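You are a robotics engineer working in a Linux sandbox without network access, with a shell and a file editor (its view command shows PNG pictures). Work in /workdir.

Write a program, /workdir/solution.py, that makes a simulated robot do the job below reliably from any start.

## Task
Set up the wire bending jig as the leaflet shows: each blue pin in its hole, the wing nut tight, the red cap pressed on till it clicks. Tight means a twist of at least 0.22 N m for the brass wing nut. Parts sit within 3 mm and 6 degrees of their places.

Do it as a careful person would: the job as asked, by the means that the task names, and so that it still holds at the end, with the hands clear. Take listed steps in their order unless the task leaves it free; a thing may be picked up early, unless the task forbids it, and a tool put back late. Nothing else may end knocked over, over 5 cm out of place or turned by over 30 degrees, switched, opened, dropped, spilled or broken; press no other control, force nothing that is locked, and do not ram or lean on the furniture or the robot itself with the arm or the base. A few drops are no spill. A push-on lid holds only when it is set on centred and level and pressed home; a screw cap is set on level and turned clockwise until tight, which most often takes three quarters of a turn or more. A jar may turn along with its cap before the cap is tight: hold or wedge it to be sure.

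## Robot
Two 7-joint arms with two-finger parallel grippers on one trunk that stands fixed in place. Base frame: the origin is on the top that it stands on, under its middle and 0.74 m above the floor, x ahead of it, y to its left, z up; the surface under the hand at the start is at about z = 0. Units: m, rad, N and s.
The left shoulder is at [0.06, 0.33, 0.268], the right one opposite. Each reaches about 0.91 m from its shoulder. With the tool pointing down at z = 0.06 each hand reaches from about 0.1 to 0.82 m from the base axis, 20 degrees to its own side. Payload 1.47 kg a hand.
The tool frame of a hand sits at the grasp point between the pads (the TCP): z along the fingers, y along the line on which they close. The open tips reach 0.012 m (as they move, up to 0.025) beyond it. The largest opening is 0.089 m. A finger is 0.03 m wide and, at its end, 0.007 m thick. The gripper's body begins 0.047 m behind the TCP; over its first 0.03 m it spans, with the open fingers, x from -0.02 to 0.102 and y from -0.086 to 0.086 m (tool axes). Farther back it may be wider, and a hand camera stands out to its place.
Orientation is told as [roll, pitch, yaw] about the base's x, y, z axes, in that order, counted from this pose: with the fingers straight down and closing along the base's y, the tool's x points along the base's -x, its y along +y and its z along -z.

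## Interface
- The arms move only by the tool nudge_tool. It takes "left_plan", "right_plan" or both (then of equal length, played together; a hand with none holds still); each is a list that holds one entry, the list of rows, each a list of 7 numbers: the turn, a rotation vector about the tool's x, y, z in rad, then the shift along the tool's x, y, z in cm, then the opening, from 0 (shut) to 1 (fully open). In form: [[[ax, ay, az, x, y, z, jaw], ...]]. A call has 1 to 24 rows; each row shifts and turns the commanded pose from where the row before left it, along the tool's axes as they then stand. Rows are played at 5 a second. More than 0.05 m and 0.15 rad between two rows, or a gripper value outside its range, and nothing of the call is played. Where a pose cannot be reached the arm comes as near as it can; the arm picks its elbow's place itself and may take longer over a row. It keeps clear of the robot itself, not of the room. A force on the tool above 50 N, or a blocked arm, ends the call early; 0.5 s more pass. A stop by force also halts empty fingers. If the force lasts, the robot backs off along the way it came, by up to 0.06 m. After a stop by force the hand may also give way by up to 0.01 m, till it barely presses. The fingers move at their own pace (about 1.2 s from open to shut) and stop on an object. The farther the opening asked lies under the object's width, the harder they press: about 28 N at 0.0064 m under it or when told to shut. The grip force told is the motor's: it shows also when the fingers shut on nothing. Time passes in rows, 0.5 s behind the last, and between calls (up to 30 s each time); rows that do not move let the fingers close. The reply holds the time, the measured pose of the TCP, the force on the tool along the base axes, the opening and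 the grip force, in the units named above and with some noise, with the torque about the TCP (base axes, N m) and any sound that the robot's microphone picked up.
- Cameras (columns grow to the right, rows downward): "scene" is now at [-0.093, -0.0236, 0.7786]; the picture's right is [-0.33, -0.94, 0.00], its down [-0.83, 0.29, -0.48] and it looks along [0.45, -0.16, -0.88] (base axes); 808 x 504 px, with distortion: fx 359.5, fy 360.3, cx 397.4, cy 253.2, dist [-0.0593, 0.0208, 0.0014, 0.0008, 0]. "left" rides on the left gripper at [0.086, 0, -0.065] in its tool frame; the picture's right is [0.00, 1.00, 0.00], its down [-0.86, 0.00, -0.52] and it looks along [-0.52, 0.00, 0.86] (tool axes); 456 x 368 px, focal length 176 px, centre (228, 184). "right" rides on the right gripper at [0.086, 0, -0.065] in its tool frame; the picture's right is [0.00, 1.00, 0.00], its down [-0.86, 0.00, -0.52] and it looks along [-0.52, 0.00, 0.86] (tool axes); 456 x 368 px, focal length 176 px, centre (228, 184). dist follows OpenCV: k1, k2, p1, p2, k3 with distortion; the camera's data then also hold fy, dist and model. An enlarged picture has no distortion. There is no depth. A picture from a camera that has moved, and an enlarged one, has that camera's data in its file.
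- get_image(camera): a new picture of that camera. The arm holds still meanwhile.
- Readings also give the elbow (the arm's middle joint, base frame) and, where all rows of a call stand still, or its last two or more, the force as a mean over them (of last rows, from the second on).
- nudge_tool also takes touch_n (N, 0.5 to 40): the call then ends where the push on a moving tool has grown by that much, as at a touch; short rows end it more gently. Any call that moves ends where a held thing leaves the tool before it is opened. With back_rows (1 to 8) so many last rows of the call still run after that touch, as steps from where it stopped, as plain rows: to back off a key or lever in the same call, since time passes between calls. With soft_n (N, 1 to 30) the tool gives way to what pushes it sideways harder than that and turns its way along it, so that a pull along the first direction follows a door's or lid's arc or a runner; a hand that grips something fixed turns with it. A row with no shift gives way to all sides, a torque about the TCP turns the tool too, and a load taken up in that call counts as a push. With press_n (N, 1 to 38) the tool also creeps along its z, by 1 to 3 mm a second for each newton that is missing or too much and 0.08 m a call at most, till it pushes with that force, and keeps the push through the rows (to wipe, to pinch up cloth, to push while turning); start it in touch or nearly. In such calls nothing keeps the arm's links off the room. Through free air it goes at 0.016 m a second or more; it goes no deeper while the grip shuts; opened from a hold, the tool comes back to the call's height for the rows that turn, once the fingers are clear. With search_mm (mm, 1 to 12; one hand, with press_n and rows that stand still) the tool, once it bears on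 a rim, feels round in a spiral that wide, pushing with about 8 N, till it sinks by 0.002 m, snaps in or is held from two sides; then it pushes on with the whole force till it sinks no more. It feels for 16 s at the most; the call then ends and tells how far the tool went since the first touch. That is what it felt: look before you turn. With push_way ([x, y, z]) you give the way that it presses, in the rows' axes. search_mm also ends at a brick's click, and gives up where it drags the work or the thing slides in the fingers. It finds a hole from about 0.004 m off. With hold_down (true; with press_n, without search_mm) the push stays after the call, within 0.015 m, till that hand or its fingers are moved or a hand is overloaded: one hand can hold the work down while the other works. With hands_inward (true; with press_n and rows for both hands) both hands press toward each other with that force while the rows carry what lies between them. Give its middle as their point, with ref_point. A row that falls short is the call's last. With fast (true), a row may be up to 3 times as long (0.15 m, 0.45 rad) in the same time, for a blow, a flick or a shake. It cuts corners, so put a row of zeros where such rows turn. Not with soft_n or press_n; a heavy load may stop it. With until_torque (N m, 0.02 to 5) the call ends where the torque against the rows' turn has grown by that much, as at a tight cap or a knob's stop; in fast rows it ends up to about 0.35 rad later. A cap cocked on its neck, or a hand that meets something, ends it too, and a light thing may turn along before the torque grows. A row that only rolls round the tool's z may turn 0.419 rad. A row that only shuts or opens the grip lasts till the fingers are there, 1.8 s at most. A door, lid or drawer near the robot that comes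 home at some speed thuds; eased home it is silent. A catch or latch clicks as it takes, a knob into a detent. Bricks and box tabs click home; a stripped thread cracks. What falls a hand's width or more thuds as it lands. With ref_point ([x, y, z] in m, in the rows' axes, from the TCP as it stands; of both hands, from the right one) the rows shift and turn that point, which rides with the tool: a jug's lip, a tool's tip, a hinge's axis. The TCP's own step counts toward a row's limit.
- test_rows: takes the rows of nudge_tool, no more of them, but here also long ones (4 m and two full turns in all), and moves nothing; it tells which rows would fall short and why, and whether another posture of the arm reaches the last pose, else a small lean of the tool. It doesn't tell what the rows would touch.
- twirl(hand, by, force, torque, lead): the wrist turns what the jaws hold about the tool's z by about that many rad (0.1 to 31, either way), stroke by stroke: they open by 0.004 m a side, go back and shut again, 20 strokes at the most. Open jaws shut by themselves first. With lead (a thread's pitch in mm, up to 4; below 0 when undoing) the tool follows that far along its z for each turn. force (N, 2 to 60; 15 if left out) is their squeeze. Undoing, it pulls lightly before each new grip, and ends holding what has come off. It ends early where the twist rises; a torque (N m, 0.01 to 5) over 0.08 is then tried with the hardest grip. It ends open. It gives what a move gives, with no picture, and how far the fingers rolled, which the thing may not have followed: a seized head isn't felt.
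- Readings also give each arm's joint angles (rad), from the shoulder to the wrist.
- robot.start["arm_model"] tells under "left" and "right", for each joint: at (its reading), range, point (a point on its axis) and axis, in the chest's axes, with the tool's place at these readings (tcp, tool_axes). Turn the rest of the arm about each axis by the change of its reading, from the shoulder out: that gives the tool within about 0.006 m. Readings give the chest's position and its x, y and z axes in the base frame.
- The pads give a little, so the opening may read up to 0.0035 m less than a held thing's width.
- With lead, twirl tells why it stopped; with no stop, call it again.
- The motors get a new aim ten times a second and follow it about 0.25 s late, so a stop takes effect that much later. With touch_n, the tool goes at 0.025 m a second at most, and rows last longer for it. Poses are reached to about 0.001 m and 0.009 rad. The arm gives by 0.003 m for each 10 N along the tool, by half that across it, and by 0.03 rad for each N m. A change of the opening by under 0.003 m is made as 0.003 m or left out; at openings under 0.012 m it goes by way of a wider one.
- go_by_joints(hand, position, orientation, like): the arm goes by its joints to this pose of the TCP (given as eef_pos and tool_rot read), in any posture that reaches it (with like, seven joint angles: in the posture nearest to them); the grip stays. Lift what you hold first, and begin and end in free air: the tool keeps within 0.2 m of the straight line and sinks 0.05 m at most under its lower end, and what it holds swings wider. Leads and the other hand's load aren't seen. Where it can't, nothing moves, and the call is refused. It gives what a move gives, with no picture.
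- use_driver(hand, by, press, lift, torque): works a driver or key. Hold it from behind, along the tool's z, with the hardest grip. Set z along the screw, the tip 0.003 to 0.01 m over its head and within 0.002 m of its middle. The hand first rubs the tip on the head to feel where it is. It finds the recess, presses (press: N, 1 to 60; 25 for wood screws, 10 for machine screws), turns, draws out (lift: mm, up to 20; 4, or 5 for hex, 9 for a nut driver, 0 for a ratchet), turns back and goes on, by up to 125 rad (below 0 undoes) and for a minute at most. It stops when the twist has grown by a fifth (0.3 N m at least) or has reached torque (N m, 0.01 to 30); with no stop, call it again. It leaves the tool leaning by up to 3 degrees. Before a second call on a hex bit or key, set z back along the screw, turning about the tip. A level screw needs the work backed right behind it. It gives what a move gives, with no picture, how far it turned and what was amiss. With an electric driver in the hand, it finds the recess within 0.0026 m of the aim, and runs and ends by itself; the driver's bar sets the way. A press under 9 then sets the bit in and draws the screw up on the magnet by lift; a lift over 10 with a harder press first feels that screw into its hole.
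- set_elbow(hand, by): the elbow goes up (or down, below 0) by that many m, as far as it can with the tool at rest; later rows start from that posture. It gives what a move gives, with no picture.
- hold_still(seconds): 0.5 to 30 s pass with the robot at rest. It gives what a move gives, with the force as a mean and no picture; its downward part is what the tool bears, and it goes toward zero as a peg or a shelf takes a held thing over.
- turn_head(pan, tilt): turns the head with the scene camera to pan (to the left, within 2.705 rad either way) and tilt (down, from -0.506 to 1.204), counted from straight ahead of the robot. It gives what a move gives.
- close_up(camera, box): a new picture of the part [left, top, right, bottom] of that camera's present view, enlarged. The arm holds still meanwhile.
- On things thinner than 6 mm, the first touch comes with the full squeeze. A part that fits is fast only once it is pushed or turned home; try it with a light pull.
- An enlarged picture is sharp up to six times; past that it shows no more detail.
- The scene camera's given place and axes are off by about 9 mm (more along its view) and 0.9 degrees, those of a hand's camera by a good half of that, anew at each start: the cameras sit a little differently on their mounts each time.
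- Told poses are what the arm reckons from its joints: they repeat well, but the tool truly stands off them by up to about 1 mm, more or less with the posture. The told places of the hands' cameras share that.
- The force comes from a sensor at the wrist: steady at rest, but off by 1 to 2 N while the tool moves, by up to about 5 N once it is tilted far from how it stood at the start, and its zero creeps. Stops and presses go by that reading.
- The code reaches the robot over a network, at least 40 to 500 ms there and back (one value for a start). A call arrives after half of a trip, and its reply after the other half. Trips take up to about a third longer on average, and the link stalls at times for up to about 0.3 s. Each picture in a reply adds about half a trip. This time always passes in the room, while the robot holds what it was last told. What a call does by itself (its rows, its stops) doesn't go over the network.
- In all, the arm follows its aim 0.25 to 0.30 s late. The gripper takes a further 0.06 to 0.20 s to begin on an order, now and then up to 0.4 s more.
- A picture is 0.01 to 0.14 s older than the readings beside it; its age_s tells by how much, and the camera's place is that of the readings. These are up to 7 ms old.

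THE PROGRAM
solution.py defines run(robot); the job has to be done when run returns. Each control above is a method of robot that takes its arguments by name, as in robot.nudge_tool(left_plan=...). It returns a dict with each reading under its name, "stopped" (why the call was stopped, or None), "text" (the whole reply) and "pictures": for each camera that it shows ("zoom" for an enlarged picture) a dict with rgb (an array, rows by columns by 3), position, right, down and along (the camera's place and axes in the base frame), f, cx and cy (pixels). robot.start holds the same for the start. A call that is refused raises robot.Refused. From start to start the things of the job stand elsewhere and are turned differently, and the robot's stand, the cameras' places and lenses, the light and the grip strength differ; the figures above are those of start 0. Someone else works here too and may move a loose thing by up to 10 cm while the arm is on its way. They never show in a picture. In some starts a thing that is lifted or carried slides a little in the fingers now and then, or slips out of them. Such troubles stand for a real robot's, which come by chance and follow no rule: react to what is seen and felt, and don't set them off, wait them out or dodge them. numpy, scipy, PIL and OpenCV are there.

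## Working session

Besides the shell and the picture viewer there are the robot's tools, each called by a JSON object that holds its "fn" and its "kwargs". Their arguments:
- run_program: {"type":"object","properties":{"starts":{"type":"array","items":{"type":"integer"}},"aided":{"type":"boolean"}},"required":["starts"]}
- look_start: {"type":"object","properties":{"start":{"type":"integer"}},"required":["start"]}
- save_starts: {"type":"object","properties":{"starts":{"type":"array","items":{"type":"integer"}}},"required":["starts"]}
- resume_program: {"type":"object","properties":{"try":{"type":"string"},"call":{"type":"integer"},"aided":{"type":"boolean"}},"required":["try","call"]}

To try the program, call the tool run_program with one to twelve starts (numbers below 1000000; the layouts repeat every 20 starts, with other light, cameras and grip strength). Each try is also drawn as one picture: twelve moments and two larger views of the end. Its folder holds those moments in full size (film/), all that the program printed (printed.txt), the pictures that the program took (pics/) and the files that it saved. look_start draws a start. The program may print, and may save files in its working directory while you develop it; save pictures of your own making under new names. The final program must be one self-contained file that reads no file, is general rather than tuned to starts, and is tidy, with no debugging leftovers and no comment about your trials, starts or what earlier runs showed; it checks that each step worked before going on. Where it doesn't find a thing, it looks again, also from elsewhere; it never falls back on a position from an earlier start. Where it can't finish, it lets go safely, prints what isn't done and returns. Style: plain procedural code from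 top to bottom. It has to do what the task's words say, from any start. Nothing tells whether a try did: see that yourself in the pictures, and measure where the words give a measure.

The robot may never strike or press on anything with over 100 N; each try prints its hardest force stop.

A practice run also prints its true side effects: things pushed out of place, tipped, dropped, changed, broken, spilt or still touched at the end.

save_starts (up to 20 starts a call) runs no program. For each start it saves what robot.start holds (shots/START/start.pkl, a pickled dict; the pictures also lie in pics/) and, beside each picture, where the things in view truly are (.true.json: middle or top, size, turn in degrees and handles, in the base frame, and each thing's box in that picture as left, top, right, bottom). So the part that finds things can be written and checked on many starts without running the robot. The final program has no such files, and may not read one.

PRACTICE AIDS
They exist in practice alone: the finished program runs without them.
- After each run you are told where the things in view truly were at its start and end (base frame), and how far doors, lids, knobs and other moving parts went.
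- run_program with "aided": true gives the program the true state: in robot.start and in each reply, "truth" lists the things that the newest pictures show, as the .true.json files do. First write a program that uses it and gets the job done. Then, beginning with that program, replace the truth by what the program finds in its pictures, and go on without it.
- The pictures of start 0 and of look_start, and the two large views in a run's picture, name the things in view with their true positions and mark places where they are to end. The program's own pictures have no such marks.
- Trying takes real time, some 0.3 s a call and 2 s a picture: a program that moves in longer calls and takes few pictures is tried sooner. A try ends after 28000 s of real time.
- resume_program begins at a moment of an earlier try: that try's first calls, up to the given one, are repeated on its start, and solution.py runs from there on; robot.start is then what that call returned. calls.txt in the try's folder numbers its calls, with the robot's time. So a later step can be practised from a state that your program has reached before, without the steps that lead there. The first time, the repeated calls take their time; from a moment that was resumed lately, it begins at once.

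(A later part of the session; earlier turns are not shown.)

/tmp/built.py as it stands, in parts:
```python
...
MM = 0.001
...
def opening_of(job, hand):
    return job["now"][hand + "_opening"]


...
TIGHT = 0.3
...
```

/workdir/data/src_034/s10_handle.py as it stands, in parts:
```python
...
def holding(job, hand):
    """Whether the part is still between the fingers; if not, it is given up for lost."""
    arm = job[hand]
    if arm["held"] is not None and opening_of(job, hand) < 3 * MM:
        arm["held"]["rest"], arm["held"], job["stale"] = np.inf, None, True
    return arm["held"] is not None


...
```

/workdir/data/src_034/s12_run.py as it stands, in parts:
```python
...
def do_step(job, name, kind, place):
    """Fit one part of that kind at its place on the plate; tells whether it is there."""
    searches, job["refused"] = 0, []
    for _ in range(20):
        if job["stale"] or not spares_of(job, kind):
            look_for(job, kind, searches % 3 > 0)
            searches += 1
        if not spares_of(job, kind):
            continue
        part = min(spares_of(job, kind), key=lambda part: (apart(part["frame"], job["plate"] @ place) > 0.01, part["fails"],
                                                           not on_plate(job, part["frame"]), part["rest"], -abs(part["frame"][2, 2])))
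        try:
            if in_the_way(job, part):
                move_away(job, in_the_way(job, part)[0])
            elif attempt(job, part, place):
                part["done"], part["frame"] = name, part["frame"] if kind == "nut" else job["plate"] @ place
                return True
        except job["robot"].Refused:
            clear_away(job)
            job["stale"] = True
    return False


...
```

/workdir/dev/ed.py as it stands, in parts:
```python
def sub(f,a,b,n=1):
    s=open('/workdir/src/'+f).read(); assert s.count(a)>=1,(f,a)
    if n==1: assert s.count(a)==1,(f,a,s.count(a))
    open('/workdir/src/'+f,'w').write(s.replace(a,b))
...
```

```bash
cd /workdir; cat > /tmp/e3.py <<'EOF'
exec(open('/workdir/dev/ed.py').read())
sub('s10_handle.py','''    if arm["held"] is not None and opening_of(job, hand) < 3 * MM:
''','''    if arm["held"] is not None and opening_of(job, hand) < 3 * MM:
        print(f"The {hand} hand has lost the {arm['held']['kind']}.")
''')
sub('s12_run.py','''                part["done"], part["frame"] = name, part["frame"] if kind == "nut" else job["plate"] @ place
''','''                part["done"], part["frame"] = name, part["frame"] if kind == "nut" else job["plate"] @ place
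                if kind == "nut":
                    print(f"The wing nut is down and resists a twist of {TIGHT} N m.")
                if kind == "cap":
                    print("The cap has clicked on." if job["snapped"] else "The cap is seen to be home, though no click was heard.")
''')
EOF
python /tmp/e3.py; python dev/build.py /tmp/built.py; cp dev/sol_dev.py solution.py; cat src/s02_jig.py
```

```text
unused top: []
lines 2201 longest 158


# ---------------------------------------------------------------- the jig, from the middle of the plate's top

def hole(row, column):
    """A place of the plate's grid as the leaflet shows it from above: rows from the back, columns from the left."""
    return np.array([60 - 30 * row, 90 - 30 * column, 0]) * MM


HOLE_RADIUS = 6.35 * MM
HOLES = np.array([hole(row, column) for row in range(5) for column in range(5) if (row, column) != (4, 1)])
BLANKS = np.array([hole(row + 0.5, column + 0.5) for row in range(4) for column in range(4)]
                  + [hole(row, 5) for row in range(5)])
STUD = hole(4, 1)
POST = np.array([50, -80, 0]) * MM
PLATE_TOP, BOARD_TOP = 36 * MM, 14 * MM
CRADLE = [box((-67, -53), (-92, -68), (0, 10)), box((-67, -53), (-92, -87), (0, 17)), box((-67, -53), (-73, -68), (0, 17))]
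FIXTURES = [
    box((-80, 80), (-110, 110), (-22, 0)),                      # plate
    box((-170, 130), (-430, 430), (-36, -22)),                  # board
    rod(6, 0, 31, 1.2, 50, -80), rod(4, 0, 21, 0.5, -60, 60),   # post and stud
    *CRADLE,
    box((-96, -80), (-50, 50), (-22, -14)), box((80, 96), (-50, 50), (-22, -14)),
    box((-50, 50), (-122, 122), (-22, -14)),                    # cleats
    box((48, 82), (168, 402), (-22, -8)), box((-132, -98), (238, 302), (-22, -8)),
    box((-132, -98), (-247, -183), (-22, -8)),                  # racks
    box((40, 90), (-231, -221), (-22, -14)), box((40, 90), (-320, -310), (-22, -14)),   # rests of the lever
    box((360, 560), (-1100, 1100), (-36, 1500)),                # wall behind the bench
]
SHADED = CRADLE + [box((-81, -80), (-110, 110), (-22, 0))] + [box((-80, 80), (y, y + 1), (-22, 0)) for y in (-111, 110)]
LABEL = box((-167, -147), (-51, 51), (-23, -22))
LEAFLET = shape([box((0, 4), (-210, 210), (0, 302))], spacing=5)


# ---------------------------------------------------------------- the parts

def ring(radius, height):
    rims = [(r, side * z, 0, 0, side, 0) for side in (1, -1) for r, z in ((7.2, height / 2), (6.35, height / 2 - 0.85))]
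    return shape([rod(radius, -height / 2, height / 2, 0.5)], rims)


def wing(side):
    outline = [(5.3, -5.1), (17.2, 0), (20.1, 5.4), (20, 11.8), (16.2, 14.9), (12, 14), (9.9, 10), (6.3, 3.5)]
    return np.array([(side * x, y, z) for x, z in outline for y in (-1.8, 1.8)]) * MM


def grip(axis, width, patch, spare=10, cost=0.0, whole=False):
    """A way to hold a part: the line the pads close on, its width there, the points that they can bear on (or must,
    if whole) and how much wider they open beforehand (mm)."""
    return dict(axis=unit(np.array(axis, float)), width=width * MM, opening=(width + spare) * MM,
                openings=(width * MM, (width + spare) * MM), patch=patch * MM, cost=cost, whole=whole)


def ticks(half, middle=0.0):
    return middle + np.linspace(-half, half, int(half) + 1)


def across(radius, half, middle=0.0):
    return grip((0, 1, 0), 2 * radius, grid([0], [0], ticks(half, middle)))


def by_faces(radius, height):
    return grip((0, 0, 1), height, circle(radius, 0, count=24) / MM, cost=1.0)


UPRIGHT, ON_SIDE, ON_FLANK = np.eye(3), about("y", np.pi / 2), about("x", np.pi / 2)
# On a flat top the nut rolls onto a wing; with its hub in the lever's cradle it stays level.
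CRADLED = pose(np.array([-56.5, -80, 19.7]) * MM, about("z", -np.pi / 2) @ ON_FLANK)
# Each part's attitudes for resting are listed best first; its twins are the turns that leave its outline much the same.
PARTS = {
    "block": dict(shape([box((-8.9, 8.9), (-23.8, 23.8), (-8.9, 8.9))] + [rod(6, -21, -8.9, 1.2, 0, y) for y in (-15, 15)],
                        plain=(1, 2)),
                  paint="yellow", symmetry="half", rests=(UPRIGHT, ON_SIDE), twins=pose(axes=about("y", np.pi / 2 * np.arange(1, 4))),
                  grips=[grip((1, 0, 0), 18, grid([0], ticks(12), ticks(8)), spare=12),
                         grip((0, 1, 0), 48, grid(ticks(8), [0], ticks(8)), spare=14, cost=0.5)]),
    "lever": dict(shape([rod(14, -6, 6, 0.5, 143.5), box((18.5, 131.5), (-6, 6), (-5, 5.5)),
                         box((-21.5, 21.5), (-8.75, 8.75), (-6, 6), 2)],
                        [(7.2, 6 * side, 143.5, 0, side, 0) for side in (1, -1)], plain=(0, 1), spacing=2.5),
                  paint="red", symmetry="flat", rests=(UPRIGHT,),
                  grips=[grip((0, 1, 0), 12, grid(ticks(12, 85), [0], ticks(5)), spare=14)]),
    "pin": dict(shape([rod(6, -20, 20, 1.5)]), paint="blue", symmetry="ends", rests=(UPRIGHT, ON_SIDE), grips=[across(6, 18.5)]),
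    "black former": dict(ring(15, 16), paint="black", symmetry="ends", rests=(UPRIGHT, ON_SIDE), grips=[across(15, 7.5), by_faces(11, 16)]),
    "brass former": dict(ring(11, 16), paint="yellow", symmetry="ends", rests=(UPRIGHT, ON_SIDE), grips=[across(11, 7.5), by_faces(9, 16)]),
    "collar": dict(ring(13, 10), paint="white", symmetry="ends", rests=(UPRIGHT, ON_SIDE), grips=[across(13, 4.5), by_faces(10, 10)]),
    "cap": dict(shape([np.vstack([circle(10.6, -8), circle(11, -7.6), circle(11, 4.8), circle(8.1, 6.8), circle(4.5, 8)])],
                      [(6.9, -8, 0, 0, -1, 0), (6.1, -7.2, 0, 0, -1, 0)]),
                paint="red", symmetry="round", rests=(UPRIGHT, ON_SIDE), twins=pose(-2 * MM * UP, about("x", [np.pi])),
                grips=[across(11, 6, -1.5), by_faces(3, 16)]),
    "bar": dict(shape([box((-25.9, 25.9), (-9.9, 9.9), (-6.4, 6.4)), rod(6, -16.4, -6.4, 1.2, 16, 0)],
                      [(4.5, side * 6.4, -14, 0, side, 0) for side in (1, -1)], plain=(1,)),
                paint="green", symmetry="none", rests=(about("y", -0.26), ON_FLANK), twins=pose(axes=turn(np.pi * np.eye(3))),
                grips=[grip((0, 1, 0), 20, grid(ticks(12), [0], ticks(6)), spare=12),
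                       grip((1, 0, 0), 52, grid([0], ticks(9), ticks(6)), spare=14, cost=0.5)]),
    "nut": dict(shape([rod(8.4, -6, 6, 0.5), wing(1), wing(-1)], [(5, side * 6, 0, 0, side, 0) for side in (1, -1)]),
                paint="yellow", symmetry="half", rests=(UPRIGHT, CRADLED),
                grips=[grip((0, 1, 0), 17, grid([0], [0], ticks(5.5))),
                       grip((1, 0, 0), 40, grid([0], [-1.5, 1.5], ticks(3, 8.6)), spare=16),
                       grip((0, 0, 1), 21, grid(ticks(13), [0], [4.4]), spare=12, whole=True)]),
}

# The leaflet's steps in their order: a name, the kind of part and its pose on the plate.
PIN_HOLES = [(0, 2), (1, 1), (1, 3), (2, 4), (3, 3)]
STEPS = [("yellow stop block", "block", pose(hole(1.5, 0) + 9 * MM * UP, about("z", np.pi / 2))),
         ("green clamp bar", "bar", pose(STUD + np.array([0, -14, 6.4]) * MM, about("z", -np.pi / 2))),
         ("wing nut", "nut", pose(STUD + 18.8 * MM * UP)),
         *[(f"pin in row {row + 1}, column {column + 1}", "pin", pose(hole(row, column) + 4 * MM * UP)) for row, column in PIN_HOLES],
         ("far black former", "black former", pose(hole(1, 3) + 8 * MM * UP)),
         ("brass former", "brass former", pose(hole(2, 4) + 8 * MM * UP)),
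         ("near black former", "black former", pose(hole(3, 3) + 8 * MM * UP)),
         ("white collar", "collar", pose(POST + 5 * MM * UP)),
         ("lever", "lever", pose(POST + np.array([-143.5, 0, 16]) * MM)),
         ("red cap", "cap", pose(POST + 30 * MM * UP))]


# ---------------------------------------------------------------- the gripper, in the tool's frame

WIDEST = 89 * MM
LENS = pose(np.array([86, 0, -64.5]) * MM, about("y", -0.5445) @ about("z", np.pi / 2))
BODY = [np.vstack([box((-20, 20), (-53, 53), (-100, -47)), box((-38, 38), (-38, 38), (-150, -110))]),
        box((-57, -20), (-30, 30), (-138, -95)), box((66, 102), (-16, 16), (-85, -47)),
        np.vstack([box((66, 90), (-14, 14), (-85, -75)), box((30, 45), (-14, 14), (-150, -125))]),
        circle(46, -150, count=10).tolist() + circle(46, -200, count=10).tolist()]


def fingertip(opening):
    """How far the tips reach beyond the TCP."""
    return np.sqrt((55 * MM) ** 2 - (opening / 2 - 9 * MM) ** 2) - 30 * MM


def finger_solids(opening):
    """The two pads, then the links behind them."""
    inner, tip = opening / MM / 2, fingertip(opening) / MM
    bone = [(inner, tip - 46), (inner, tip - 12), (inner + 7, tip - 6), (inner + 16, tip - 16), (inner + 18, tip - 38), (inner + 33, tip - 58)]
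    knuckle = [(inner + 5, tip - 46), (inner + 33, tip - 58), (51 + 0.8 * inner, -50 - 0.56 * inner), (35, -95), (10, -75)]
    solids = [box((-15, 15), (inner, inner + 7), (tip - 40, tip))]
    solids += [np.array([(x, y, z) for y, z in outline for x in (-half, half)]) * MM for outline, half in ((bone, 9), (knuckle, 14))]
    return [solid * [1, side, 1] for solid in solids for side in (1, -1)]


@lru_cache(None)
def gripper_points(*openings):
    """Points over the gripper at these openings, and the room (m) that each needs under it."""
    pads, links = [], [skin(np.array(solid), 14 * MM) for solid in BODY]
    for opening in openings:
        solids = finger_solids(opening)
        pads += [skin(solid, 7 * MM) for solid in solids[:2]]
        links += [skin(solid, 12 * MM) for solid in solids[2:]]
    pads, links = np.vstack(pads), np.vstack(links)
    return np.vstack([pads, links]), np.r_[np.full(len(pads), 1.3 * MM), np.full(len(links), 3 * MM)]
```

{"fn": "run_program", "kwargs": {"starts": [102,104,107,109,113,117,118,119,105,121,123,134], "aided": true}}

```text
start 102: the program ran to its end; ended at 1404 s after 743 calls; force stops 0; side effects: none; picture: runs/035_start102/film.png
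truly, at the start (base frame, m): blue forming pin middle [0.471, 0.283, 0.02], turned -167.0 degrees; blue forming pin middle [0.45, 0.421, 0.034], turned -37.0 degrees; blue forming pin middle [0.332, 0.445, 0.034], turned -156.0 degrees; blue forming pin middle [0.36, 0.174, 0.034], turned -115.0 degrees; blue forming pin middle [0.464, 0.019, 0.034], turned 56.0 degrees; large black former middle [0.312, 0.203, 0.022], turned -119.0 degrees; large black former middle [0.202, 0.182, 0.022], turned -70.0 degrees; small brass former middle [0.193, 0.235, 0.022], turned 73.0 degrees; yellow stop block middle [0.12, 0.231, 0.015], turned 60.0 degrees; green clamp bar middle [0.182, -0.217, 0.024], turned 102.0 degrees; white pivot collar middle [0.168, -0.11, 0.019], turned 174.0 degrees; bending lever middle [0.4, -0.245, 0.028], turned 0.0 degrees; brass wing nut middle [0.14, -0.191, 0.008], turned 179.0 degrees; red pivot cap middle [0.276, -0.36, 0.022], turned 173.0 degrees; bending jig leaflet middle [0.595, 0.03, 0.133], turned -90.0 degrees; drilled jig plate middle [0.335, 0.03, 0.041], turned -90.0 degrees
truly, at the end (base frame, m): blue forming pin middle [0.305, 0.03, 0.04], turned 151.0 degrees; blue forming pin middle [0.365, 0.03, 0.04], turned 79.0 degrees; blue forming pin middle [0.335, 0.0, 0.04], turned 99.0 degrees; blue forming pin middle [0.395, 0.06, 0.04], turned -18.0 degrees; blue forming pin middle [0.365, 0.09, 0.04], turned -109.0 degrees; large black former middle [0.366, 0.03, 0.044], turned -104.0 degrees; large black former middle [0.305, 0.03, 0.044], turned -39.0 degrees; small brass former middle [0.335, 0.0, 0.044], turned 130.0 degrees; yellow stop block middle [0.35, 0.12, 0.039], turned 90.0 degrees; green clamp bar middle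 [0.274, 0.076, 0.037], turned -90.0 degrees; white pivot collar middle [0.385, -0.05, 0.041], turned 109.0 degrees; bending lever middle [0.31, -0.05, 0.052], turned -90.0 degrees; brass wing nut middle [0.275, 0.09, 0.059], turned -8.0 degrees; red pivot cap middle [0.385, -0.05, 0.066], turned 139.0 degrees; orange work t-shirt middle [0.304, 0.608, 0.04], its own corners (two of the hem, then the upper outer ends) [[0.306, 0.726, 0.007], [0.315, 0.59, 0.001], [0.197, 0.707, 0.005], [0.37, 0.687, 0.001]], the middle of its top edge [0.284, 0.48, 0.01], 13% lying open
The wing nut is down and resists a twist of 0.3 N m.
The cap has clicked on.
The jig is set up as the leaflet shows.

start 104: the program ran to its end; ended at 1219 s after 679 calls; force stops 0; side effects: none; picture: runs/035_start104/film.png
truly, at the start (base frame, m): blue forming pin middle [0.492, 0.295, 0.034], turned -110.0 degrees; blue forming pin middle [0.505, 0.36, 0.034], turned -56.0 degrees; blue forming pin middle [0.484, 0.397, 0.034], turned 134.0 degrees; blue forming pin middle [0.536, 0.162, 0.017], turned -163.0 degrees; blue forming pin middle [0.484, 0.143, 0.034], turned -2.0 degrees; large black former middle [0.179, 0.201, 0.008], turned 93.0 degrees; large black former middle [0.199, 0.351, 0.015], turned -87.0 degrees; small brass former middle [0.182, 0.007, 0.008], turned 43.0 degrees; yellow stop block middle [0.226, 0.289, 0.029], turned 119.0 degrees; green clamp bar middle [0.258, -0.29, 0.022], turned 29.0 degrees; white pivot collar middle [0.319, -0.318, 0.019], turned -39.0 degrees; bending lever middle [0.45, -0.245, 0.028], turned 0.0 degrees; brass wing nut middle [0.206, -0.209, 0.011], turned 135.0 degrees; red pivot cap middle [0.193,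 -0.149, 0.008], turned -54.0 degrees; drilled jig plate middle [0.385, 0.03, 0.041], turned -90.0 degrees; bending jig work board middle [0.365, 0.03, 0.014], turned -90.0 degrees
truly, at the end (base frame, m): blue forming pin middle [0.415, 0.09, 0.04], turned -113.0 degrees; blue forming pin middle [0.415, 0.03, 0.04], turned 103.0 degrees; blue forming pin middle [0.385, 0.0, 0.04], turned 124.0 degrees; blue forming pin middle [0.355, 0.03, 0.04], turned -105.0 degrees; blue forming pin middle [0.445, 0.06, 0.04], turned 110.0 degrees; large black former middle [0.415, 0.031, 0.044], turned 27.0 degrees; large black former middle [0.356, 0.03, 0.044], turned 120.0 degrees; small brass former middle [0.385, 0.0, 0.044], turned -136.0 degrees; yellow stop block middle [0.4, 0.12, 0.039], turned 90.0 degrees; green clamp bar middle [0.325, 0.076, 0.037], turned -90.0 degrees; white pivot collar middle [0.435, -0.05, 0.041], turned 121.0 degrees; bending lever middle [0.359, -0.049, 0.052], turned -90.0 degrees; brass wing nut middle [0.325, 0.09, 0.059], turned -12.0 degrees; red pivot cap middle [0.435, -0.05, 0.066], turned -94.0 degrees
The wing nut is down and resists a twist of 0.3 N m.
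The cap has clicked on.
The jig is set up as the leaflet shows.

start 107: the program ran to its end; ended at 1437 s after 681 calls; force stops 0; side effects: none; picture: runs/035_start107/film.png
truly, at the start (base frame, m): blue forming pin middle [0.412, 0.291, 0.034], turned 50.0 degrees; blue forming pin middle [0.42, 0.402, 0.034], turned 37.0 degrees; blue forming pin middle [0.527, 0.393, 0.02], turned -59.0 degrees; blue forming pin middle [0.526, 0.015, 0.02], turned 80.0 degrees; blue forming pin middle [0.507, 0.059, 0.034], turned 135.0 degrees; large black former middle [0.313, 0.366, 0.022], turned 25.0 degrees; large black former middle [0.329, 0.277, 0.022], turned -22.0 degrees; small brass former middle [0.178, 0.15, 0.008], turned -156.0 degrees; yellow stop block middle [0.24, 0.349, 0.03], turned 43.0 degrees; green clamp bar middle [0.205, -0.19, 0.014], turned -144.0 degrees; white pivot collar middle [0.236, -0.131, 0.019], turned -23.0 degrees; bending lever middle [0.45, -0.245, 0.028], turned 0.0 degrees; brass wing nut middle [0.249, -0.267, 0.022], turned 10.0 degrees; red pivot cap middle [0.352, -0.204, 0.022], turned -119.0 degrees; drilled jig plate middle [0.385, 0.03, 0.041], turned -90.0 degrees; bending jig work board middle [0.365, 0.03, 0.014], turned -90.0 degrees
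truly, at the end (base frame, m): blue forming pin middle [0.355, 0.03, 0.04], turned 10.0 degrees; blue forming pin middle [0.385, 0.0, 0.04], turned 167.0 degrees; blue forming pin middle [0.415, 0.03, 0.04], turned -148.0 degrees; blue forming pin middle [0.415, 0.09, 0.04], turned -84.0 degrees; blue forming pin middle [0.445, 0.06, 0.04], turned 89.0 degrees; large black former middle [0.415, 0.031, 0.044], turned -15.0 degrees; large black former middle [0.356, 0.03, 0.044], turned 177.0 degrees; small brass former middle [0.386, 0.001, 0.044], turned -114.0 degrees; yellow stop block middle [0.4, 0.12, 0.039], turned -90.0 degrees; green clamp bar middle [0.325, 0.076, 0.037], turned -90.0 degrees; white pivot collar middle [0.435, -0.05, 0.041], turned 17.0 degrees; bending lever middle [0.36, -0.05, 0.052], turned -90.0 degrees; brass wing nut middle [0.325, 0.09, 0.059], turned -13.0 degrees; red pivot cap middle [0.435, -0.05, 0.066], turned 54.0 degrees
The left hand has lost the block.
The wing nut is down and resists a twist of 0.3 N m.
The cap has clicked on.
The jig is set up as the leaflet shows.

start 109: the program ran to its end; ended at 1414 s after 701 calls; force stops 0; side effects: none; picture: runs/035_start109/film.png
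truly, at the start (base frame, m): blue forming pin middle [0.537, 0.37, 0.006], turned 90.0 degrees; blue forming pin middle [0.4, 0.351, 0.034], turned 28.0 degrees; blue forming pin middle [0.486, 0.356, 0.034], turned -169.0 degrees; blue forming pin middle [0.507, 0.244, 0.034], turned -115.0 degrees; blue forming pin middle [0.486, 0.179, 0.034], turned 85.0 degrees; large black former middle [0.276, 0.224, 0.022], turned 59.0 degrees; large black former middle [0.187, 0.117, 0.008], turned -173.0 degrees; small brass former middle [0.309, 0.429, 0.022], turned 178.0 degrees; yellow stop block middle [0.173, 0.189, 0.015], turned -103.0 degrees; green clamp bar middle [0.211, -0.278, 0.016], turned -22.0 degrees; white pivot collar middle [0.325, -0.114, 0.019], turned 117.0 degrees; bending lever middle [0.45, -0.245, 0.028], turned 0.0 degrees; brass wing nut middle [0.193, -0.199, 0.008], turned -110.0 degrees; red pivot cap middle [0.307, -0.189, 0.022], turned -48.0 degrees; drilled jig plate middle [0.385, 0.03, 0.041], turned -90.0 degrees; bending jig work board middle [0.365, 0.03, 0.014], turned -90.0 degrees
truly, at the end (base frame, m): blue forming pin middle [0.355, 0.03, 0.04], turned -16.0 degrees; blue forming pin middle [0.385, 0.0, 0.04], turned -108.0 degrees; blue forming pin middle [0.415, 0.09, 0.04], turned 118.0 degrees; blue forming pin middle [0.445, 0.06, 0.04], turned 79.0 degrees; blue forming pin middle [0.415, 0.03, 0.04], turned -79.0 degrees; large black former middle [0.416, 0.03, 0.044], turned 80.0 degrees; large black former middle [0.355, 0.031, 0.044], turned -12.0 degrees; small brass former middle [0.386, 0.0, 0.044], turned -102.0 degrees; yellow stop block middle [0.4, 0.12, 0.039], turned -90.0 degrees; green clamp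 bar middle [0.326, 0.076, 0.037], turned -90.0 degrees; white pivot collar middle [0.435, -0.05, 0.041], turned -53.0 degrees; bending lever middle [0.36, -0.05, 0.052], turned -90.0 degrees; brass wing nut middle [0.325, 0.09, 0.059], turned -12.0 degrees; red pivot cap middle [0.435, -0.05, 0.066], turned -119.0 degrees
The wing nut is down and resists a twist of 0.3 N m.
The cap has clicked on.
The jig is set up as the leaflet shows.

start 113: the program ran to its end; ended at 1270 s after 750 calls; force stops 0; side effects: none; picture: runs/035_start113/film.png
truly, at the start (base frame, m): blue forming pin middle [0.497, 0.307, 0.034], turned -18.0 degrees; blue forming pin middle [0.44, 0.438, 0.034], turned -103.0 degrees; blue forming pin middle [0.386, 0.354, 0.034], turned 116.0 degrees; blue forming pin middle [0.535, 0.004, 0.013], turned -26.0 degrees; blue forming pin middle [0.415, 0.183, 0.034], turned -161.0 degrees; large black former middle [0.266, 0.093, 0.022], turned -114.0 degrees; large black former middle [0.352, 0.219, 0.022], turned 147.0 degrees; small brass former middle [0.182, 0.239, 0.008], turned -17.0 degrees; yellow stop block middle [0.354, 0.392, 0.029], turned 77.0 degrees; green clamp bar middle [0.227, -0.246, 0.022], turned -68.0 degrees; white pivot collar middle [0.37, -0.219, 0.019], turned 81.0 degrees; bending lever middle [0.45, -0.245, 0.028], turned 0.0 degrees; brass wing nut middle [0.174, -0.308, 0.008], turned -103.0 degrees; red pivot cap middle [0.226, -0.099, 0.022], turned -97.0 degrees; drilled jig plate middle [0.385, 0.03, 0.041], turned -90.0 degrees; bending jig work board middle [0.365, 0.03, 0.014], turned -90.0 degrees
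truly, at the end (base frame, m): blue forming pin middle [0.415, 0.09, 0.04], turned 25.0 degrees; blue forming pin middle [0.385, 0.0, 0.04], turned -21.0 degrees; blue forming pin middle [0.445, 0.06, 0.04], turned -117.0 degrees; blue forming pin middle [0.355, 0.03, 0.04], turned 56.0 degrees; blue forming pin middle [0.415, 0.03, 0.04], turned -99.0 degrees; large black former middle [0.356, 0.03, 0.044], turned -106.0 degrees; large black former middle [0.416, 0.03, 0.044], turned -89.0 degrees; small brass former middle [0.385, 0.0, 0.044], turned 18.0 degrees; yellow stop block middle [0.4, 0.12, 0.039], turned 90.0 degrees; green clamp bar middle [0.325, 0.076, 0.037], turned -91.0 degrees; white pivot collar middle [0.435, -0.05, 0.041], turned -87.0 degrees; bending lever middle [0.36, -0.05, 0.052], turned -90.0 degrees; brass wing nut middle [0.325, 0.09, 0.059], turned -14.0 degrees; red pivot cap middle [0.435, -0.05, 0.066], turned -129.0 degrees
The left hand has lost the block.
The wing nut is down and resists a twist of 0.3 N m.
The left hand has lost the pin.
The cap has clicked on.
The jig is set up as the leaflet shows.

start 117: the program ran to its end; ended at 1299 s after 732 calls; force stops 0; side effects: none; picture: runs/035_start117/film.png
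truly, at the start (base frame, m): blue forming pin middle [0.384, 0.303, 0.034], turned -135.0 degrees; blue forming pin middle [0.375, 0.193, 0.034], turned -137.0 degrees; blue forming pin middle [0.41, 0.405, 0.034], turned 26.0 degrees; blue forming pin middle [0.422, 0.216, 0.034], turned 112.0 degrees; blue forming pin middle [0.535, 0.118, 0.013], turned -74.0 degrees; large black former middle [0.205, 0.361, 0.016], turned 57.0 degrees; large black former middle [0.256, 0.13, 0.022], turned 1.0 degrees; small brass former middle [0.19, 0.266, 0.008], turned -129.0 degrees; yellow stop block middle [0.299, 0.238, 0.029], turned 126.0 degrees; green clamp bar middle [0.188, -0.275, 0.009], turned -20.0 degrees; white pivot collar middle [0.19, -0.144, 0.005], turned 151.0 degrees; bending lever middle [0.45, -0.245, 0.028], turned 0.0 degrees; brass wing nut middle [0.294, -0.252, 0.022], turned 93.0 degrees; red pivot cap middle [0.173, -0.059, 0.008], turned 30.0 degrees; drilled jig plate middle [0.385, 0.03, 0.041], turned -90.0 degrees; bending jig work board middle [0.365, 0.03, 0.014], turned -90.0 degrees
truly, at the end (base frame, m): blue forming pin middle [0.445, 0.06, 0.04], turned 39.0 degrees; blue forming pin middle [0.415, 0.03, 0.04], turned 9.0 degrees; blue forming pin middle [0.385, 0.0, 0.04], turned 153.0 degrees; blue forming pin middle [0.415, 0.09, 0.04], turned 174.0 degrees; blue forming pin middle [0.355, 0.03, 0.04], turned -78.0 degrees; large black former middle [0.355, 0.03, 0.044], turned 180.0 degrees; large black former middle [0.415, 0.03, 0.044], turned 137.0 degrees; small brass former middle [0.385, 0.001, 0.044], turned -46.0 degrees; yellow stop block middle [0.4, 0.12, 0.039], turned 90.0 degrees; green clamp bar middle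 [0.325, 0.076, 0.037], turned -90.0 degrees; white pivot collar middle [0.435, -0.05, 0.041], turned 147.0 degrees; bending lever middle [0.36, -0.05, 0.052], turned -90.0 degrees; brass wing nut middle [0.325, 0.09, 0.059], turned -13.0 degrees; red pivot cap middle [0.435, -0.05, 0.066], turned -12.0 degrees
The wing nut is down and resists a twist of 0.3 N m.
The cap has clicked on.
The jig is set up as the leaflet shows.

start 118: the program ran to its end; ended at 1135 s after 635 calls; force stops 0; side effects: none; picture: runs/035_start118/film.png
truly, at the start (base frame, m): blue forming pin middle [0.355, 0.456, 0.034], turned 53.0 degrees; blue forming pin middle [0.494, 0.434, 0.034], turned 127.0 degrees; blue forming pin middle [0.418, 0.32, 0.034], turned 149.0 degrees; blue forming pin middle [0.541, 0.263, 0.02], turned 116.0 degrees; blue forming pin middle [0.496, 0.175, 0.034], turned 70.0 degrees; large black former middle [0.244, 0.399, 0.022], turned 71.0 degrees; large black former middle [0.2, 0.05, 0.014], turned -118.0 degrees; small brass former middle [0.253, 0.159, 0.022], turned 73.0 degrees; yellow stop block middle [0.328, 0.345, 0.029], turned -96.0 degrees; green clamp bar middle [0.161, -0.279, 0.008], turned 20.0 degrees; white pivot collar middle [0.218, -0.343, 0.019], turned 120.0 degrees; bending lever middle [0.45, -0.245, 0.028], turned 0.0 degrees; brass wing nut middle [0.2, -0.175, 0.01], turned -9.0 degrees; red pivot cap middle [0.409, -0.194, 0.022], turned -76.0 degrees; drilled jig plate middle [0.385, 0.03, 0.041], turned -90.0 degrees; bending jig work board middle [0.365, 0.03, 0.014], turned -90.0 degrees
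truly, at the end (base frame, m): blue forming pin middle [0.355, 0.03, 0.04], turned -12.0 degrees; blue forming pin middle [0.445, 0.06, 0.04], turned -148.0 degrees; blue forming pin middle [0.385, 0.0, 0.04], turned -82.0 degrees; blue forming pin middle [0.415, 0.03, 0.04], turned -11.0 degrees; blue forming pin middle [0.415, 0.09, 0.04], turned 125.0 degrees; large black former middle [0.416, 0.03, 0.044], turned 72.0 degrees; large black former middle [0.356, 0.03, 0.044], turned 13.0 degrees; small brass former middle [0.385, 0.0, 0.044], turned 85.0 degrees; yellow stop block middle [0.4, 0.12, 0.039], turned -90.0 degrees; green clamp bar middle [0.324, 0.077, 0.037], turned -90.0 degrees; white pivot collar middle [0.435, -0.05, 0.041], turned 158.0 degrees; bending lever middle [0.36, -0.05, 0.052], turned -90.0 degrees; brass wing nut middle [0.325, 0.09, 0.059], turned 168.0 degrees; red pivot cap middle [0.435, -0.05, 0.066], turned -25.0 degrees
The wing nut is down and resists a twist of 0.3 N m.
The cap has clicked on.
The jig is set up as the leaflet shows.

start 119: the program ran to its end; ended at 1086 s after 645 calls; force stops 0; side effects: none; picture: runs/035_start119/film.png
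truly, at the start (base frame, m): blue forming pin middle [0.399, 0.279, 0.034], turned -105.0 degrees; blue forming pin middle [0.376, 0.162, 0.034], turned 97.0 degrees; blue forming pin middle [0.436, 0.445, 0.034], turned -35.0 degrees; blue forming pin middle [0.526, 0.262, 0.02], turned -19.0 degrees; blue forming pin middle [0.479, 0.211, 0.034], turned -90.0 degrees; large black former middle [0.203, 0.239, 0.015], turned -171.0 degrees; large black former middle [0.315, 0.289, 0.022], turned -135.0 degrees; small brass former middle [0.196, 0.299, 0.008], turned -178.0 degrees; yellow stop block middle [0.22, 0.05, 0.029], turned -171.0 degrees; green clamp bar middle [0.294, -0.271, 0.022], turned 138.0 degrees; white pivot collar middle [0.36, -0.348, 0.019], turned 131.0 degrees; bending lever middle [0.45, -0.245, 0.028], turned 0.0 degrees; brass wing nut middle [0.197, -0.279, 0.008], turned -47.0 degrees; red pivot cap middle [0.337, -0.152, 0.022], turned 1.0 degrees; drilled jig plate middle [0.385, 0.03, 0.041], turned -90.0 degrees; bending jig work board middle [0.365, 0.03, 0.014], turned -90.0 degrees
truly, at the end (base frame, m): blue forming pin middle [0.385, 0.0, 0.04], turned -46.0 degrees; blue forming pin middle [0.445, 0.06, 0.04], turned 169.0 degrees; blue forming pin middle [0.355, 0.03, 0.04], turned 19.0 degrees; blue forming pin middle [0.415, 0.03, 0.04], turned -96.0 degrees; blue forming pin middle [0.415, 0.09, 0.04], turned -144.0 degrees; large black former middle [0.355, 0.031, 0.044], turned -37.0 degrees; large black former middle [0.415, 0.03, 0.044], turned -49.0 degrees; small brass former middle [0.385, 0.001, 0.044], turned -175.0 degrees; yellow stop block middle [0.4, 0.12, 0.039], turned -90.0 degrees; green clamp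 bar middle [0.325, 0.076, 0.037], turned -90.0 degrees; white pivot collar middle [0.435, -0.05, 0.041], turned -96.0 degrees; bending lever middle [0.36, -0.05, 0.052], turned -90.0 degrees; brass wing nut middle [0.325, 0.09, 0.059], turned 168.0 degrees; red pivot cap middle [0.435, -0.05, 0.066], turned 106.0 degrees
The wing nut is down and resists a twist of 0.3 N m.
The cap has clicked on.
The jig is set up as the leaflet shows.

start 105: the program ran to its end; ended at 1535 s after 756 calls; force stops 0; side effects: none; picture: runs/035_start105/film.png
truly, at the start (base frame, m): blue forming pin middle [0.493, 0.28, 0.034], turned -169.0 degrees; blue forming pin middle [0.522, 0.211, 0.02], turned 72.0 degrees; blue forming pin middle [0.413, 0.284, 0.034], turned 164.0 degrees; blue forming pin middle [0.496, 0.12, 0.034], turned -13.0 degrees; blue forming pin middle [0.449, 0.066, 0.034], turned 139.0 degrees; large black former middle [0.317, 0.236, 0.022], turned -113.0 degrees; large black former middle [0.286, 0.33, 0.022], turned -133.0 degrees; small brass former middle [0.285, 0.151, 0.022], turned 112.0 degrees; yellow stop block middle [0.24, -0.012, 0.029], turned -61.0 degrees; green clamp bar middle [0.297, -0.326, 0.024], turned 46.0 degrees; white pivot collar middle [0.259, -0.205, 0.019], turned -113.0 degrees; bending lever middle [0.45, -0.345, 0.028], turned 0.0 degrees; brass wing nut middle [0.194, -0.383, 0.008], turned 63.0 degrees; red pivot cap middle [0.17, -0.206, 0.008], turned -40.0 degrees; drilled jig plate middle [0.385, -0.07, 0.041], turned -90.0 degrees; bending jig work board middle [0.365, -0.07, 0.014], turned -90.0 degrees
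truly, at the end (base frame, m): blue forming pin middle [0.385, -0.1, 0.04], turned 145.0 degrees; blue forming pin middle [0.355, -0.07, 0.04], turned 34.0 degrees; blue forming pin middle [0.415, -0.07, 0.04], turned -58.0 degrees; blue forming pin middle [0.414, -0.01, 0.04], turned 135.0 degrees; blue forming pin middle [0.445, -0.04, 0.04], turned -127.0 degrees; large black former middle [0.415, -0.07, 0.044], turned -37.0 degrees; large black former middle [0.355, -0.07, 0.044], turned 160.0 degrees; small brass former middle [0.385, -0.1, 0.044], turned 15.0 degrees; yellow stop block middle [0.399, 0.02, 0.039], turned 90.0 degrees; green clamp bar middle [0.325, -0.024, 0.037], turned -90.0 degrees; white pivot collar middle [0.435, -0.15, 0.041], turned -116.0 degrees; bending lever middle [0.36, -0.15, 0.052], turned -90.0 degrees; brass wing nut middle [0.324, -0.01, 0.059], turned 56.0 degrees; red pivot cap middle [0.435, -0.15, 0.066], turned -84.0 degrees
The right hand has lost the nut.
The wing nut is down and resists a twist of 0.3 N m.
The left hand has lost the black former.
The cap has clicked on.
The jig is set up as the leaflet shows.

start 121: the program ran to its end; ended at 1472 s after 836 calls; force stops 0; side effects: none; picture: runs/035_start121/film.png
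truly, at the start (base frame, m): blue forming pin middle [0.44, 0.195, 0.034], turned 92.0 degrees; blue forming pin middle [0.438, 0.233, 0.034], turned 100.0 degrees; blue forming pin middle [0.317, 0.358, 0.034], turned -84.0 degrees; blue forming pin middle [0.463, 0.148, 0.034], turned 75.0 degrees; blue forming pin middle [0.455, -0.136, 0.034], turned -142.0 degrees; large black former middle [0.21, 0.057, 0.022], turned -88.0 degrees; large black former middle [0.211, 0.133, 0.022], turned -127.0 degrees; small brass former middle [0.168, -0.062, 0.022], turned -4.0 degrees; yellow stop block middle [0.27, 0.307, 0.029], turned 175.0 degrees; green clamp bar middle [0.176, -0.285, 0.024], turned -122.0 degrees; white pivot collar middle [0.284, -0.445, 0.019], turned -97.0 degrees; bending lever middle [0.4, -0.345, 0.028], turned 0.0 degrees; brass wing nut middle [0.151, -0.361, 0.01], turned -177.0 degrees; red pivot cap middle [0.29, -0.387, 0.022], turned -38.0 degrees; bending jig leaflet middle [0.594, 0.039, 0.133], turned -92.0 degrees; drilled jig plate middle [0.335, -0.07, 0.041], turned -90.0 degrees
truly, at the end (base frame, m): blue forming pin middle [0.395, -0.04, 0.04], turned 107.0 degrees; blue forming pin middle [0.305, -0.07, 0.04], turned 53.0 degrees; blue forming pin middle [0.365, -0.07, 0.04], turned -148.0 degrees; blue forming pin middle [0.365, -0.01, 0.04], turned -84.0 degrees; blue forming pin middle [0.335, -0.1, 0.04], turned -124.0 degrees; large black former middle [0.306, -0.07, 0.044], turned 121.0 degrees; large black former middle [0.365, -0.069, 0.044], turned -111.0 degrees; small brass former middle [0.336, -0.099, 0.044], turned 154.0 degrees; yellow stop block middle [0.35, 0.02, 0.039], turned 90.0 degrees;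 green clamp bar middle [0.275, -0.024, 0.037], turned -90.0 degrees; white pivot collar middle [0.385, -0.15, 0.041], turned 42.0 degrees; bending lever middle [0.309, -0.15, 0.052], turned -90.0 degrees; brass wing nut middle [0.275, -0.01, 0.059], turned 54.0 degrees; red pivot cap middle [0.385, -0.15, 0.066], turned -8.0 degrees
The wing nut is down and resists a twist of 0.3 N m.
The left hand has lost the pin.
The right hand has lost the collar.
The cap has clicked on.
The jig is set up as the leaflet shows.

start 123: the program ran to its end; ended at 1475 s after 715 calls; force stops 0; side effects: none; picture: runs/035_start123/film.png
truly, at the start (base frame, m): blue forming pin middle [0.522, 0.415, 0.02], turned -70.0 degrees; blue forming pin middle [0.536, 0.461, 0.006], turned 89.0 degrees; blue forming pin middle [0.512, 0.333, 0.034], turned 107.0 degrees; blue forming pin middle [0.49, -0.062, 0.034], turned 103.0 degrees; blue forming pin middle [0.523, 0.157, 0.02], turned 47.0 degrees; large black former middle [0.256, 0.134, 0.022], turned 129.0 degrees; large black former middle [0.285, 0.389, 0.022], turned 50.0 degrees; small brass former middle [0.281, 0.228, 0.022], turned 162.0 degrees; yellow stop block middle [0.204, 0.409, 0.019], turned -180.0 degrees; green clamp bar middle [0.198, -0.227, 0.014], turned 161.0 degrees; white pivot collar middle [0.24, -0.118, 0.019], turned 105.0 degrees; bending lever middle [0.45, -0.245, 0.028], turned 0.0 degrees; brass wing nut middle [0.289, -0.252, 0.022], turned 17.0 degrees; red pivot cap middle [0.197, -0.089, 0.008], turned -85.0 degrees; drilled jig plate middle [0.385, 0.03, 0.041], turned -90.0 degrees; bending jig work board middle [0.365, 0.03, 0.014], turned -90.0 degrees
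truly, at the end (base frame, m): blue forming pin middle [0.385, 0.0, 0.04], turned 70.0 degrees; blue forming pin middle [0.355, 0.03, 0.04], turned -22.0 degrees; blue forming pin middle [0.415, 0.09, 0.04], turned 159.0 degrees; blue forming pin middle [0.445, 0.06, 0.04], turned -1.0 degrees; blue forming pin middle [0.415, 0.03, 0.04], turned 32.0 degrees; large black former middle [0.415, 0.03, 0.044], turned -57.0 degrees; large black former middle [0.356, 0.03, 0.044], turned 95.0 degrees; small brass former middle [0.386, 0.0, 0.044], turned 180.0 degrees; yellow stop block middle [0.4, 0.12, 0.039], turned -90.0 degrees; green clamp bar middle [0.325, 0.076, 0.037], turned -90.0 degrees; white pivot collar middle [0.435, -0.05, 0.041], turned 98.0 degrees; bending lever middle [0.359, -0.05, 0.052], turned -90.0 degrees; brass wing nut middle [0.325, 0.09, 0.059], turned -13.0 degrees; red pivot cap middle [0.435, -0.05, 0.066], turned 17.0 degrees
The wing nut is down and resists a twist of 0.3 N m.
The left hand has lost the black former.
The cap has clicked on.
The jig is set up as the leaflet shows.

start 134: the program ran to its end; ended at 1721 s after 836 calls; force stops 0; side effects: none; picture: runs/035_start134/film.png
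truly, at the start (base frame, m): blue forming pin middle [0.343, 0.276, 0.034], turned 84.0 degrees; blue forming pin middle [0.369, 0.377, 0.034], turned -80.0 degrees; blue forming pin middle [0.29, 0.536, 0.014], turned -46.0 degrees; blue forming pin middle [0.455, 0.241, 0.034], turned -84.0 degrees; blue forming pin middle [0.399, -0.054, 0.034], turned 88.0 degrees; large black former middle [0.152, 0.378, 0.015], turned -75.0 degrees; large black former middle [0.224, 0.213, 0.022], turned -170.0 degrees; small brass former middle [0.208, 0.081, 0.022], turned 180.0 degrees; yellow stop block middle [0.274, 0.344, 0.029], turned 79.0 degrees; green clamp bar middle [0.12, -0.129, 0.008], turned 17.0 degrees; white pivot collar middle [0.329, -0.215, 0.019], turned 104.0 degrees; bending lever middle [0.4, -0.195, 0.028], turned 0.0 degrees; brass wing nut middle [0.157, -0.22, 0.01], turned 67.0 degrees; red pivot cap middle [0.242, -0.083, 0.022], turned -88.0 degrees; bending jig leaflet middle [0.584, 0.08, 0.133], turned -89.0 degrees; drilled jig plate middle [0.335, 0.08, 0.041], turned -90.0 degrees
truly, at the end (base frame, m): blue forming pin middle [0.335, 0.05, 0.04], turned -61.0 degrees; blue forming pin middle [0.395, 0.11, 0.04], turned -164.0 degrees; blue forming pin middle [0.305, 0.08, 0.04], turned 64.0 degrees; blue forming pin middle [0.365, 0.08, 0.04], turned 154.0 degrees; blue forming pin middle [0.365, 0.14, 0.04], turned 82.0 degrees; large black former middle [0.305, 0.08, 0.044], turned -64.0 degrees; large black former middle [0.366, 0.081, 0.044], turned -61.0 degrees; small brass former middle [0.336, 0.05, 0.044], turned 58.0 degrees; yellow stop block middle [0.35, 0.17, 0.039], turned 90.0 degrees; green clamp bar middle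 [0.275, 0.126, 0.037], turned -90.0 degrees; white pivot collar middle [0.385, 0.0, 0.041], turned 150.0 degrees; bending lever middle [0.31, 0.0, 0.052], turned -90.0 degrees; brass wing nut middle [0.275, 0.14, 0.059], turned 177.0 degrees; red pivot cap middle [0.385, 0.0, 0.066], turned 139.0 degrees; orange work t-shirt middle [0.3, 0.658, 0.038], its own corners (two of the hem, then the upper outer ends) [[0.306, 0.776, 0.007], [0.315, 0.64, 0.001], [0.197, 0.757, 0.005], [0.37, 0.737, 0.001]], the middle of its top edge [0.287, 0.531, 0.007], 13% lying open
The left hand has lost the nut.
The wing nut is down and resists a twist of 0.3 N m.
The left hand has lost the black former.
The cap has clicked on.
The jig is set up as the leaflet shows.
```

```bash
cd /workdir; python dev/build.py; python dev/dig.py 035 | cut -c1-330
```

```text
unused top: []
lines 2201 longest 158
035_start102 block:v bar:Ssr nut:ssf brass:ppivs
      ok [] [] ['nut [ 0.2 -0.4 -0.3] y-8.0 t0', 'lever [ 0.6 -0.5 -0. ] y-90.0 t0', 'cap [ 0.1 -0.5  0. ] y139.0 t0'] snaps True t=1401
035_start104 block:v nut:Sssf p44:Lh far:fL near:Ls lever:Lh cap:fLhh
      ok [] [] ['nut [-0.1  0.6 -0.2] y-12.0 t0', 'lever [-0.6  1.6  0. ] y-90.0 t0', 'cap [-0.1  0.6  0. ] y-94.0 t0'] snaps True t=1217
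035_start105 block:vh nut:SsDROPpvssf far:DROPpv lever:h cap:ssfh
      ok [] [] ['nut [-1.   0.  -0.3] y56.0 t0', 'lever [ 0.5  0.1 -0. ] y-90.0 t0', 'cap [0.  0.1 0. ] y-84.0 t0'] snaps True t=1532
035_start107 block:vpvs nut:ssf p44:h lever:h
      ok [] [] ['nut [-0.3 -0.1 -0.3] y-13.0 t0', 'lever [ 0.2 -0.  -0. ] y-90.0 t0', 'cap [-0.3 -0.   0. ] y54.0 t0'] snaps True t=1434
035_start109 block:v bar:h nut:ssf p13:h p22:h p44:Sss collar:h cap:fh
      ok [] [] ['nut [-0.3 -0.1 -0.3] y-12.0 t0', 'lever [ 0.1 -0.1 -0. ] y-90.0 t0', 'cap [-0.4 -0.1  0. ] y-119.0 t0'] snaps True t=1412
035_start113 block:vpv nut:ssf p35:DROPtIfvh p44:ss lever:h cap:fhh
      ok [] [] ['nut [ 0.1  0.2 -0.3] y-14.0 t0', 'lever [ 0.4  0.  -0. ] y-90.0 t0', 'cap [-0.1  0.   0. ] y-129.0 t0'] snaps True t=1268
035_start117 block:vpiv bar:h nut:ssf p44:s cap:sfhh
      ok [] [] ['nut [-0.3 -0.2 -0.3] y-13.0 t0', 'lever [ 0.2 -0.2 -0. ] y-90.0 t0', 'cap [-0.3 -0.2  0. ] y-12.0 t0'] snaps True t=1297
035_start118 block:v bar:h nut:Sssf near:r cap:fh
      ok [] [] ['nut [-0.1 -0.3 -0.3] y168.0 t0', 'lever [ 0.3 -0.3 -0. ] y-90.0 t0', 'cap [-0.2 -0.3  0. ] y-25.0 t0'] snaps True t=1133
035_start119 block:v nut:Ssssf p13:h
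      ok [] [] ['nut [ 0.4 -0.  -0.3] y168.0 t0', 'lever [ 0.9  0.  -0. ] y-90.0 t0', 'cap [0.4 0.  0. ] y106.0 t0'] snaps True t=1084
035_start121 block:v bar:DROPpcp nut:Srrrsssf p22:h p24:DROPtIfv p35:h p44:h collar:DROPtIfv lever:h
      ok [] [] ['nut [-0.6  0.1 -0.3] y54.0 t0', 'lever [-1.2 -0.  -0. ] y-90.0 t0', 'cap [-0.7 -0.   0. ] y-8.0 t0'] snaps True t=1470
035_start123 block:vSs nut:ssf p35:h p44:s far:DROPtIfv lever:h cap:fh
      ok [] [] ['nut [ 0.6 -0.2 -0.3] y-13.0 t0', 'lever [-0.1 -0.4 -0. ] y-90.0 t0', 'cap [ 0.4 -0.4  0. ] y17.0 t0'] snaps True t=1472
035_start134 block:v nut:DROPpvSsssf p13:h p24:h p35:h p44:sr near:ivivSrrrDROPtSv cap:fh
      ok [] [] ['nut [ 0.1 -0.1 -0.3] y177.0 t0', 'lever [ 0.6 -0.1 -0. ] y-90.0 t0', 'cap [ 0.1 -0.1  0. ] y139.0 t0'] snaps True t=1718
```

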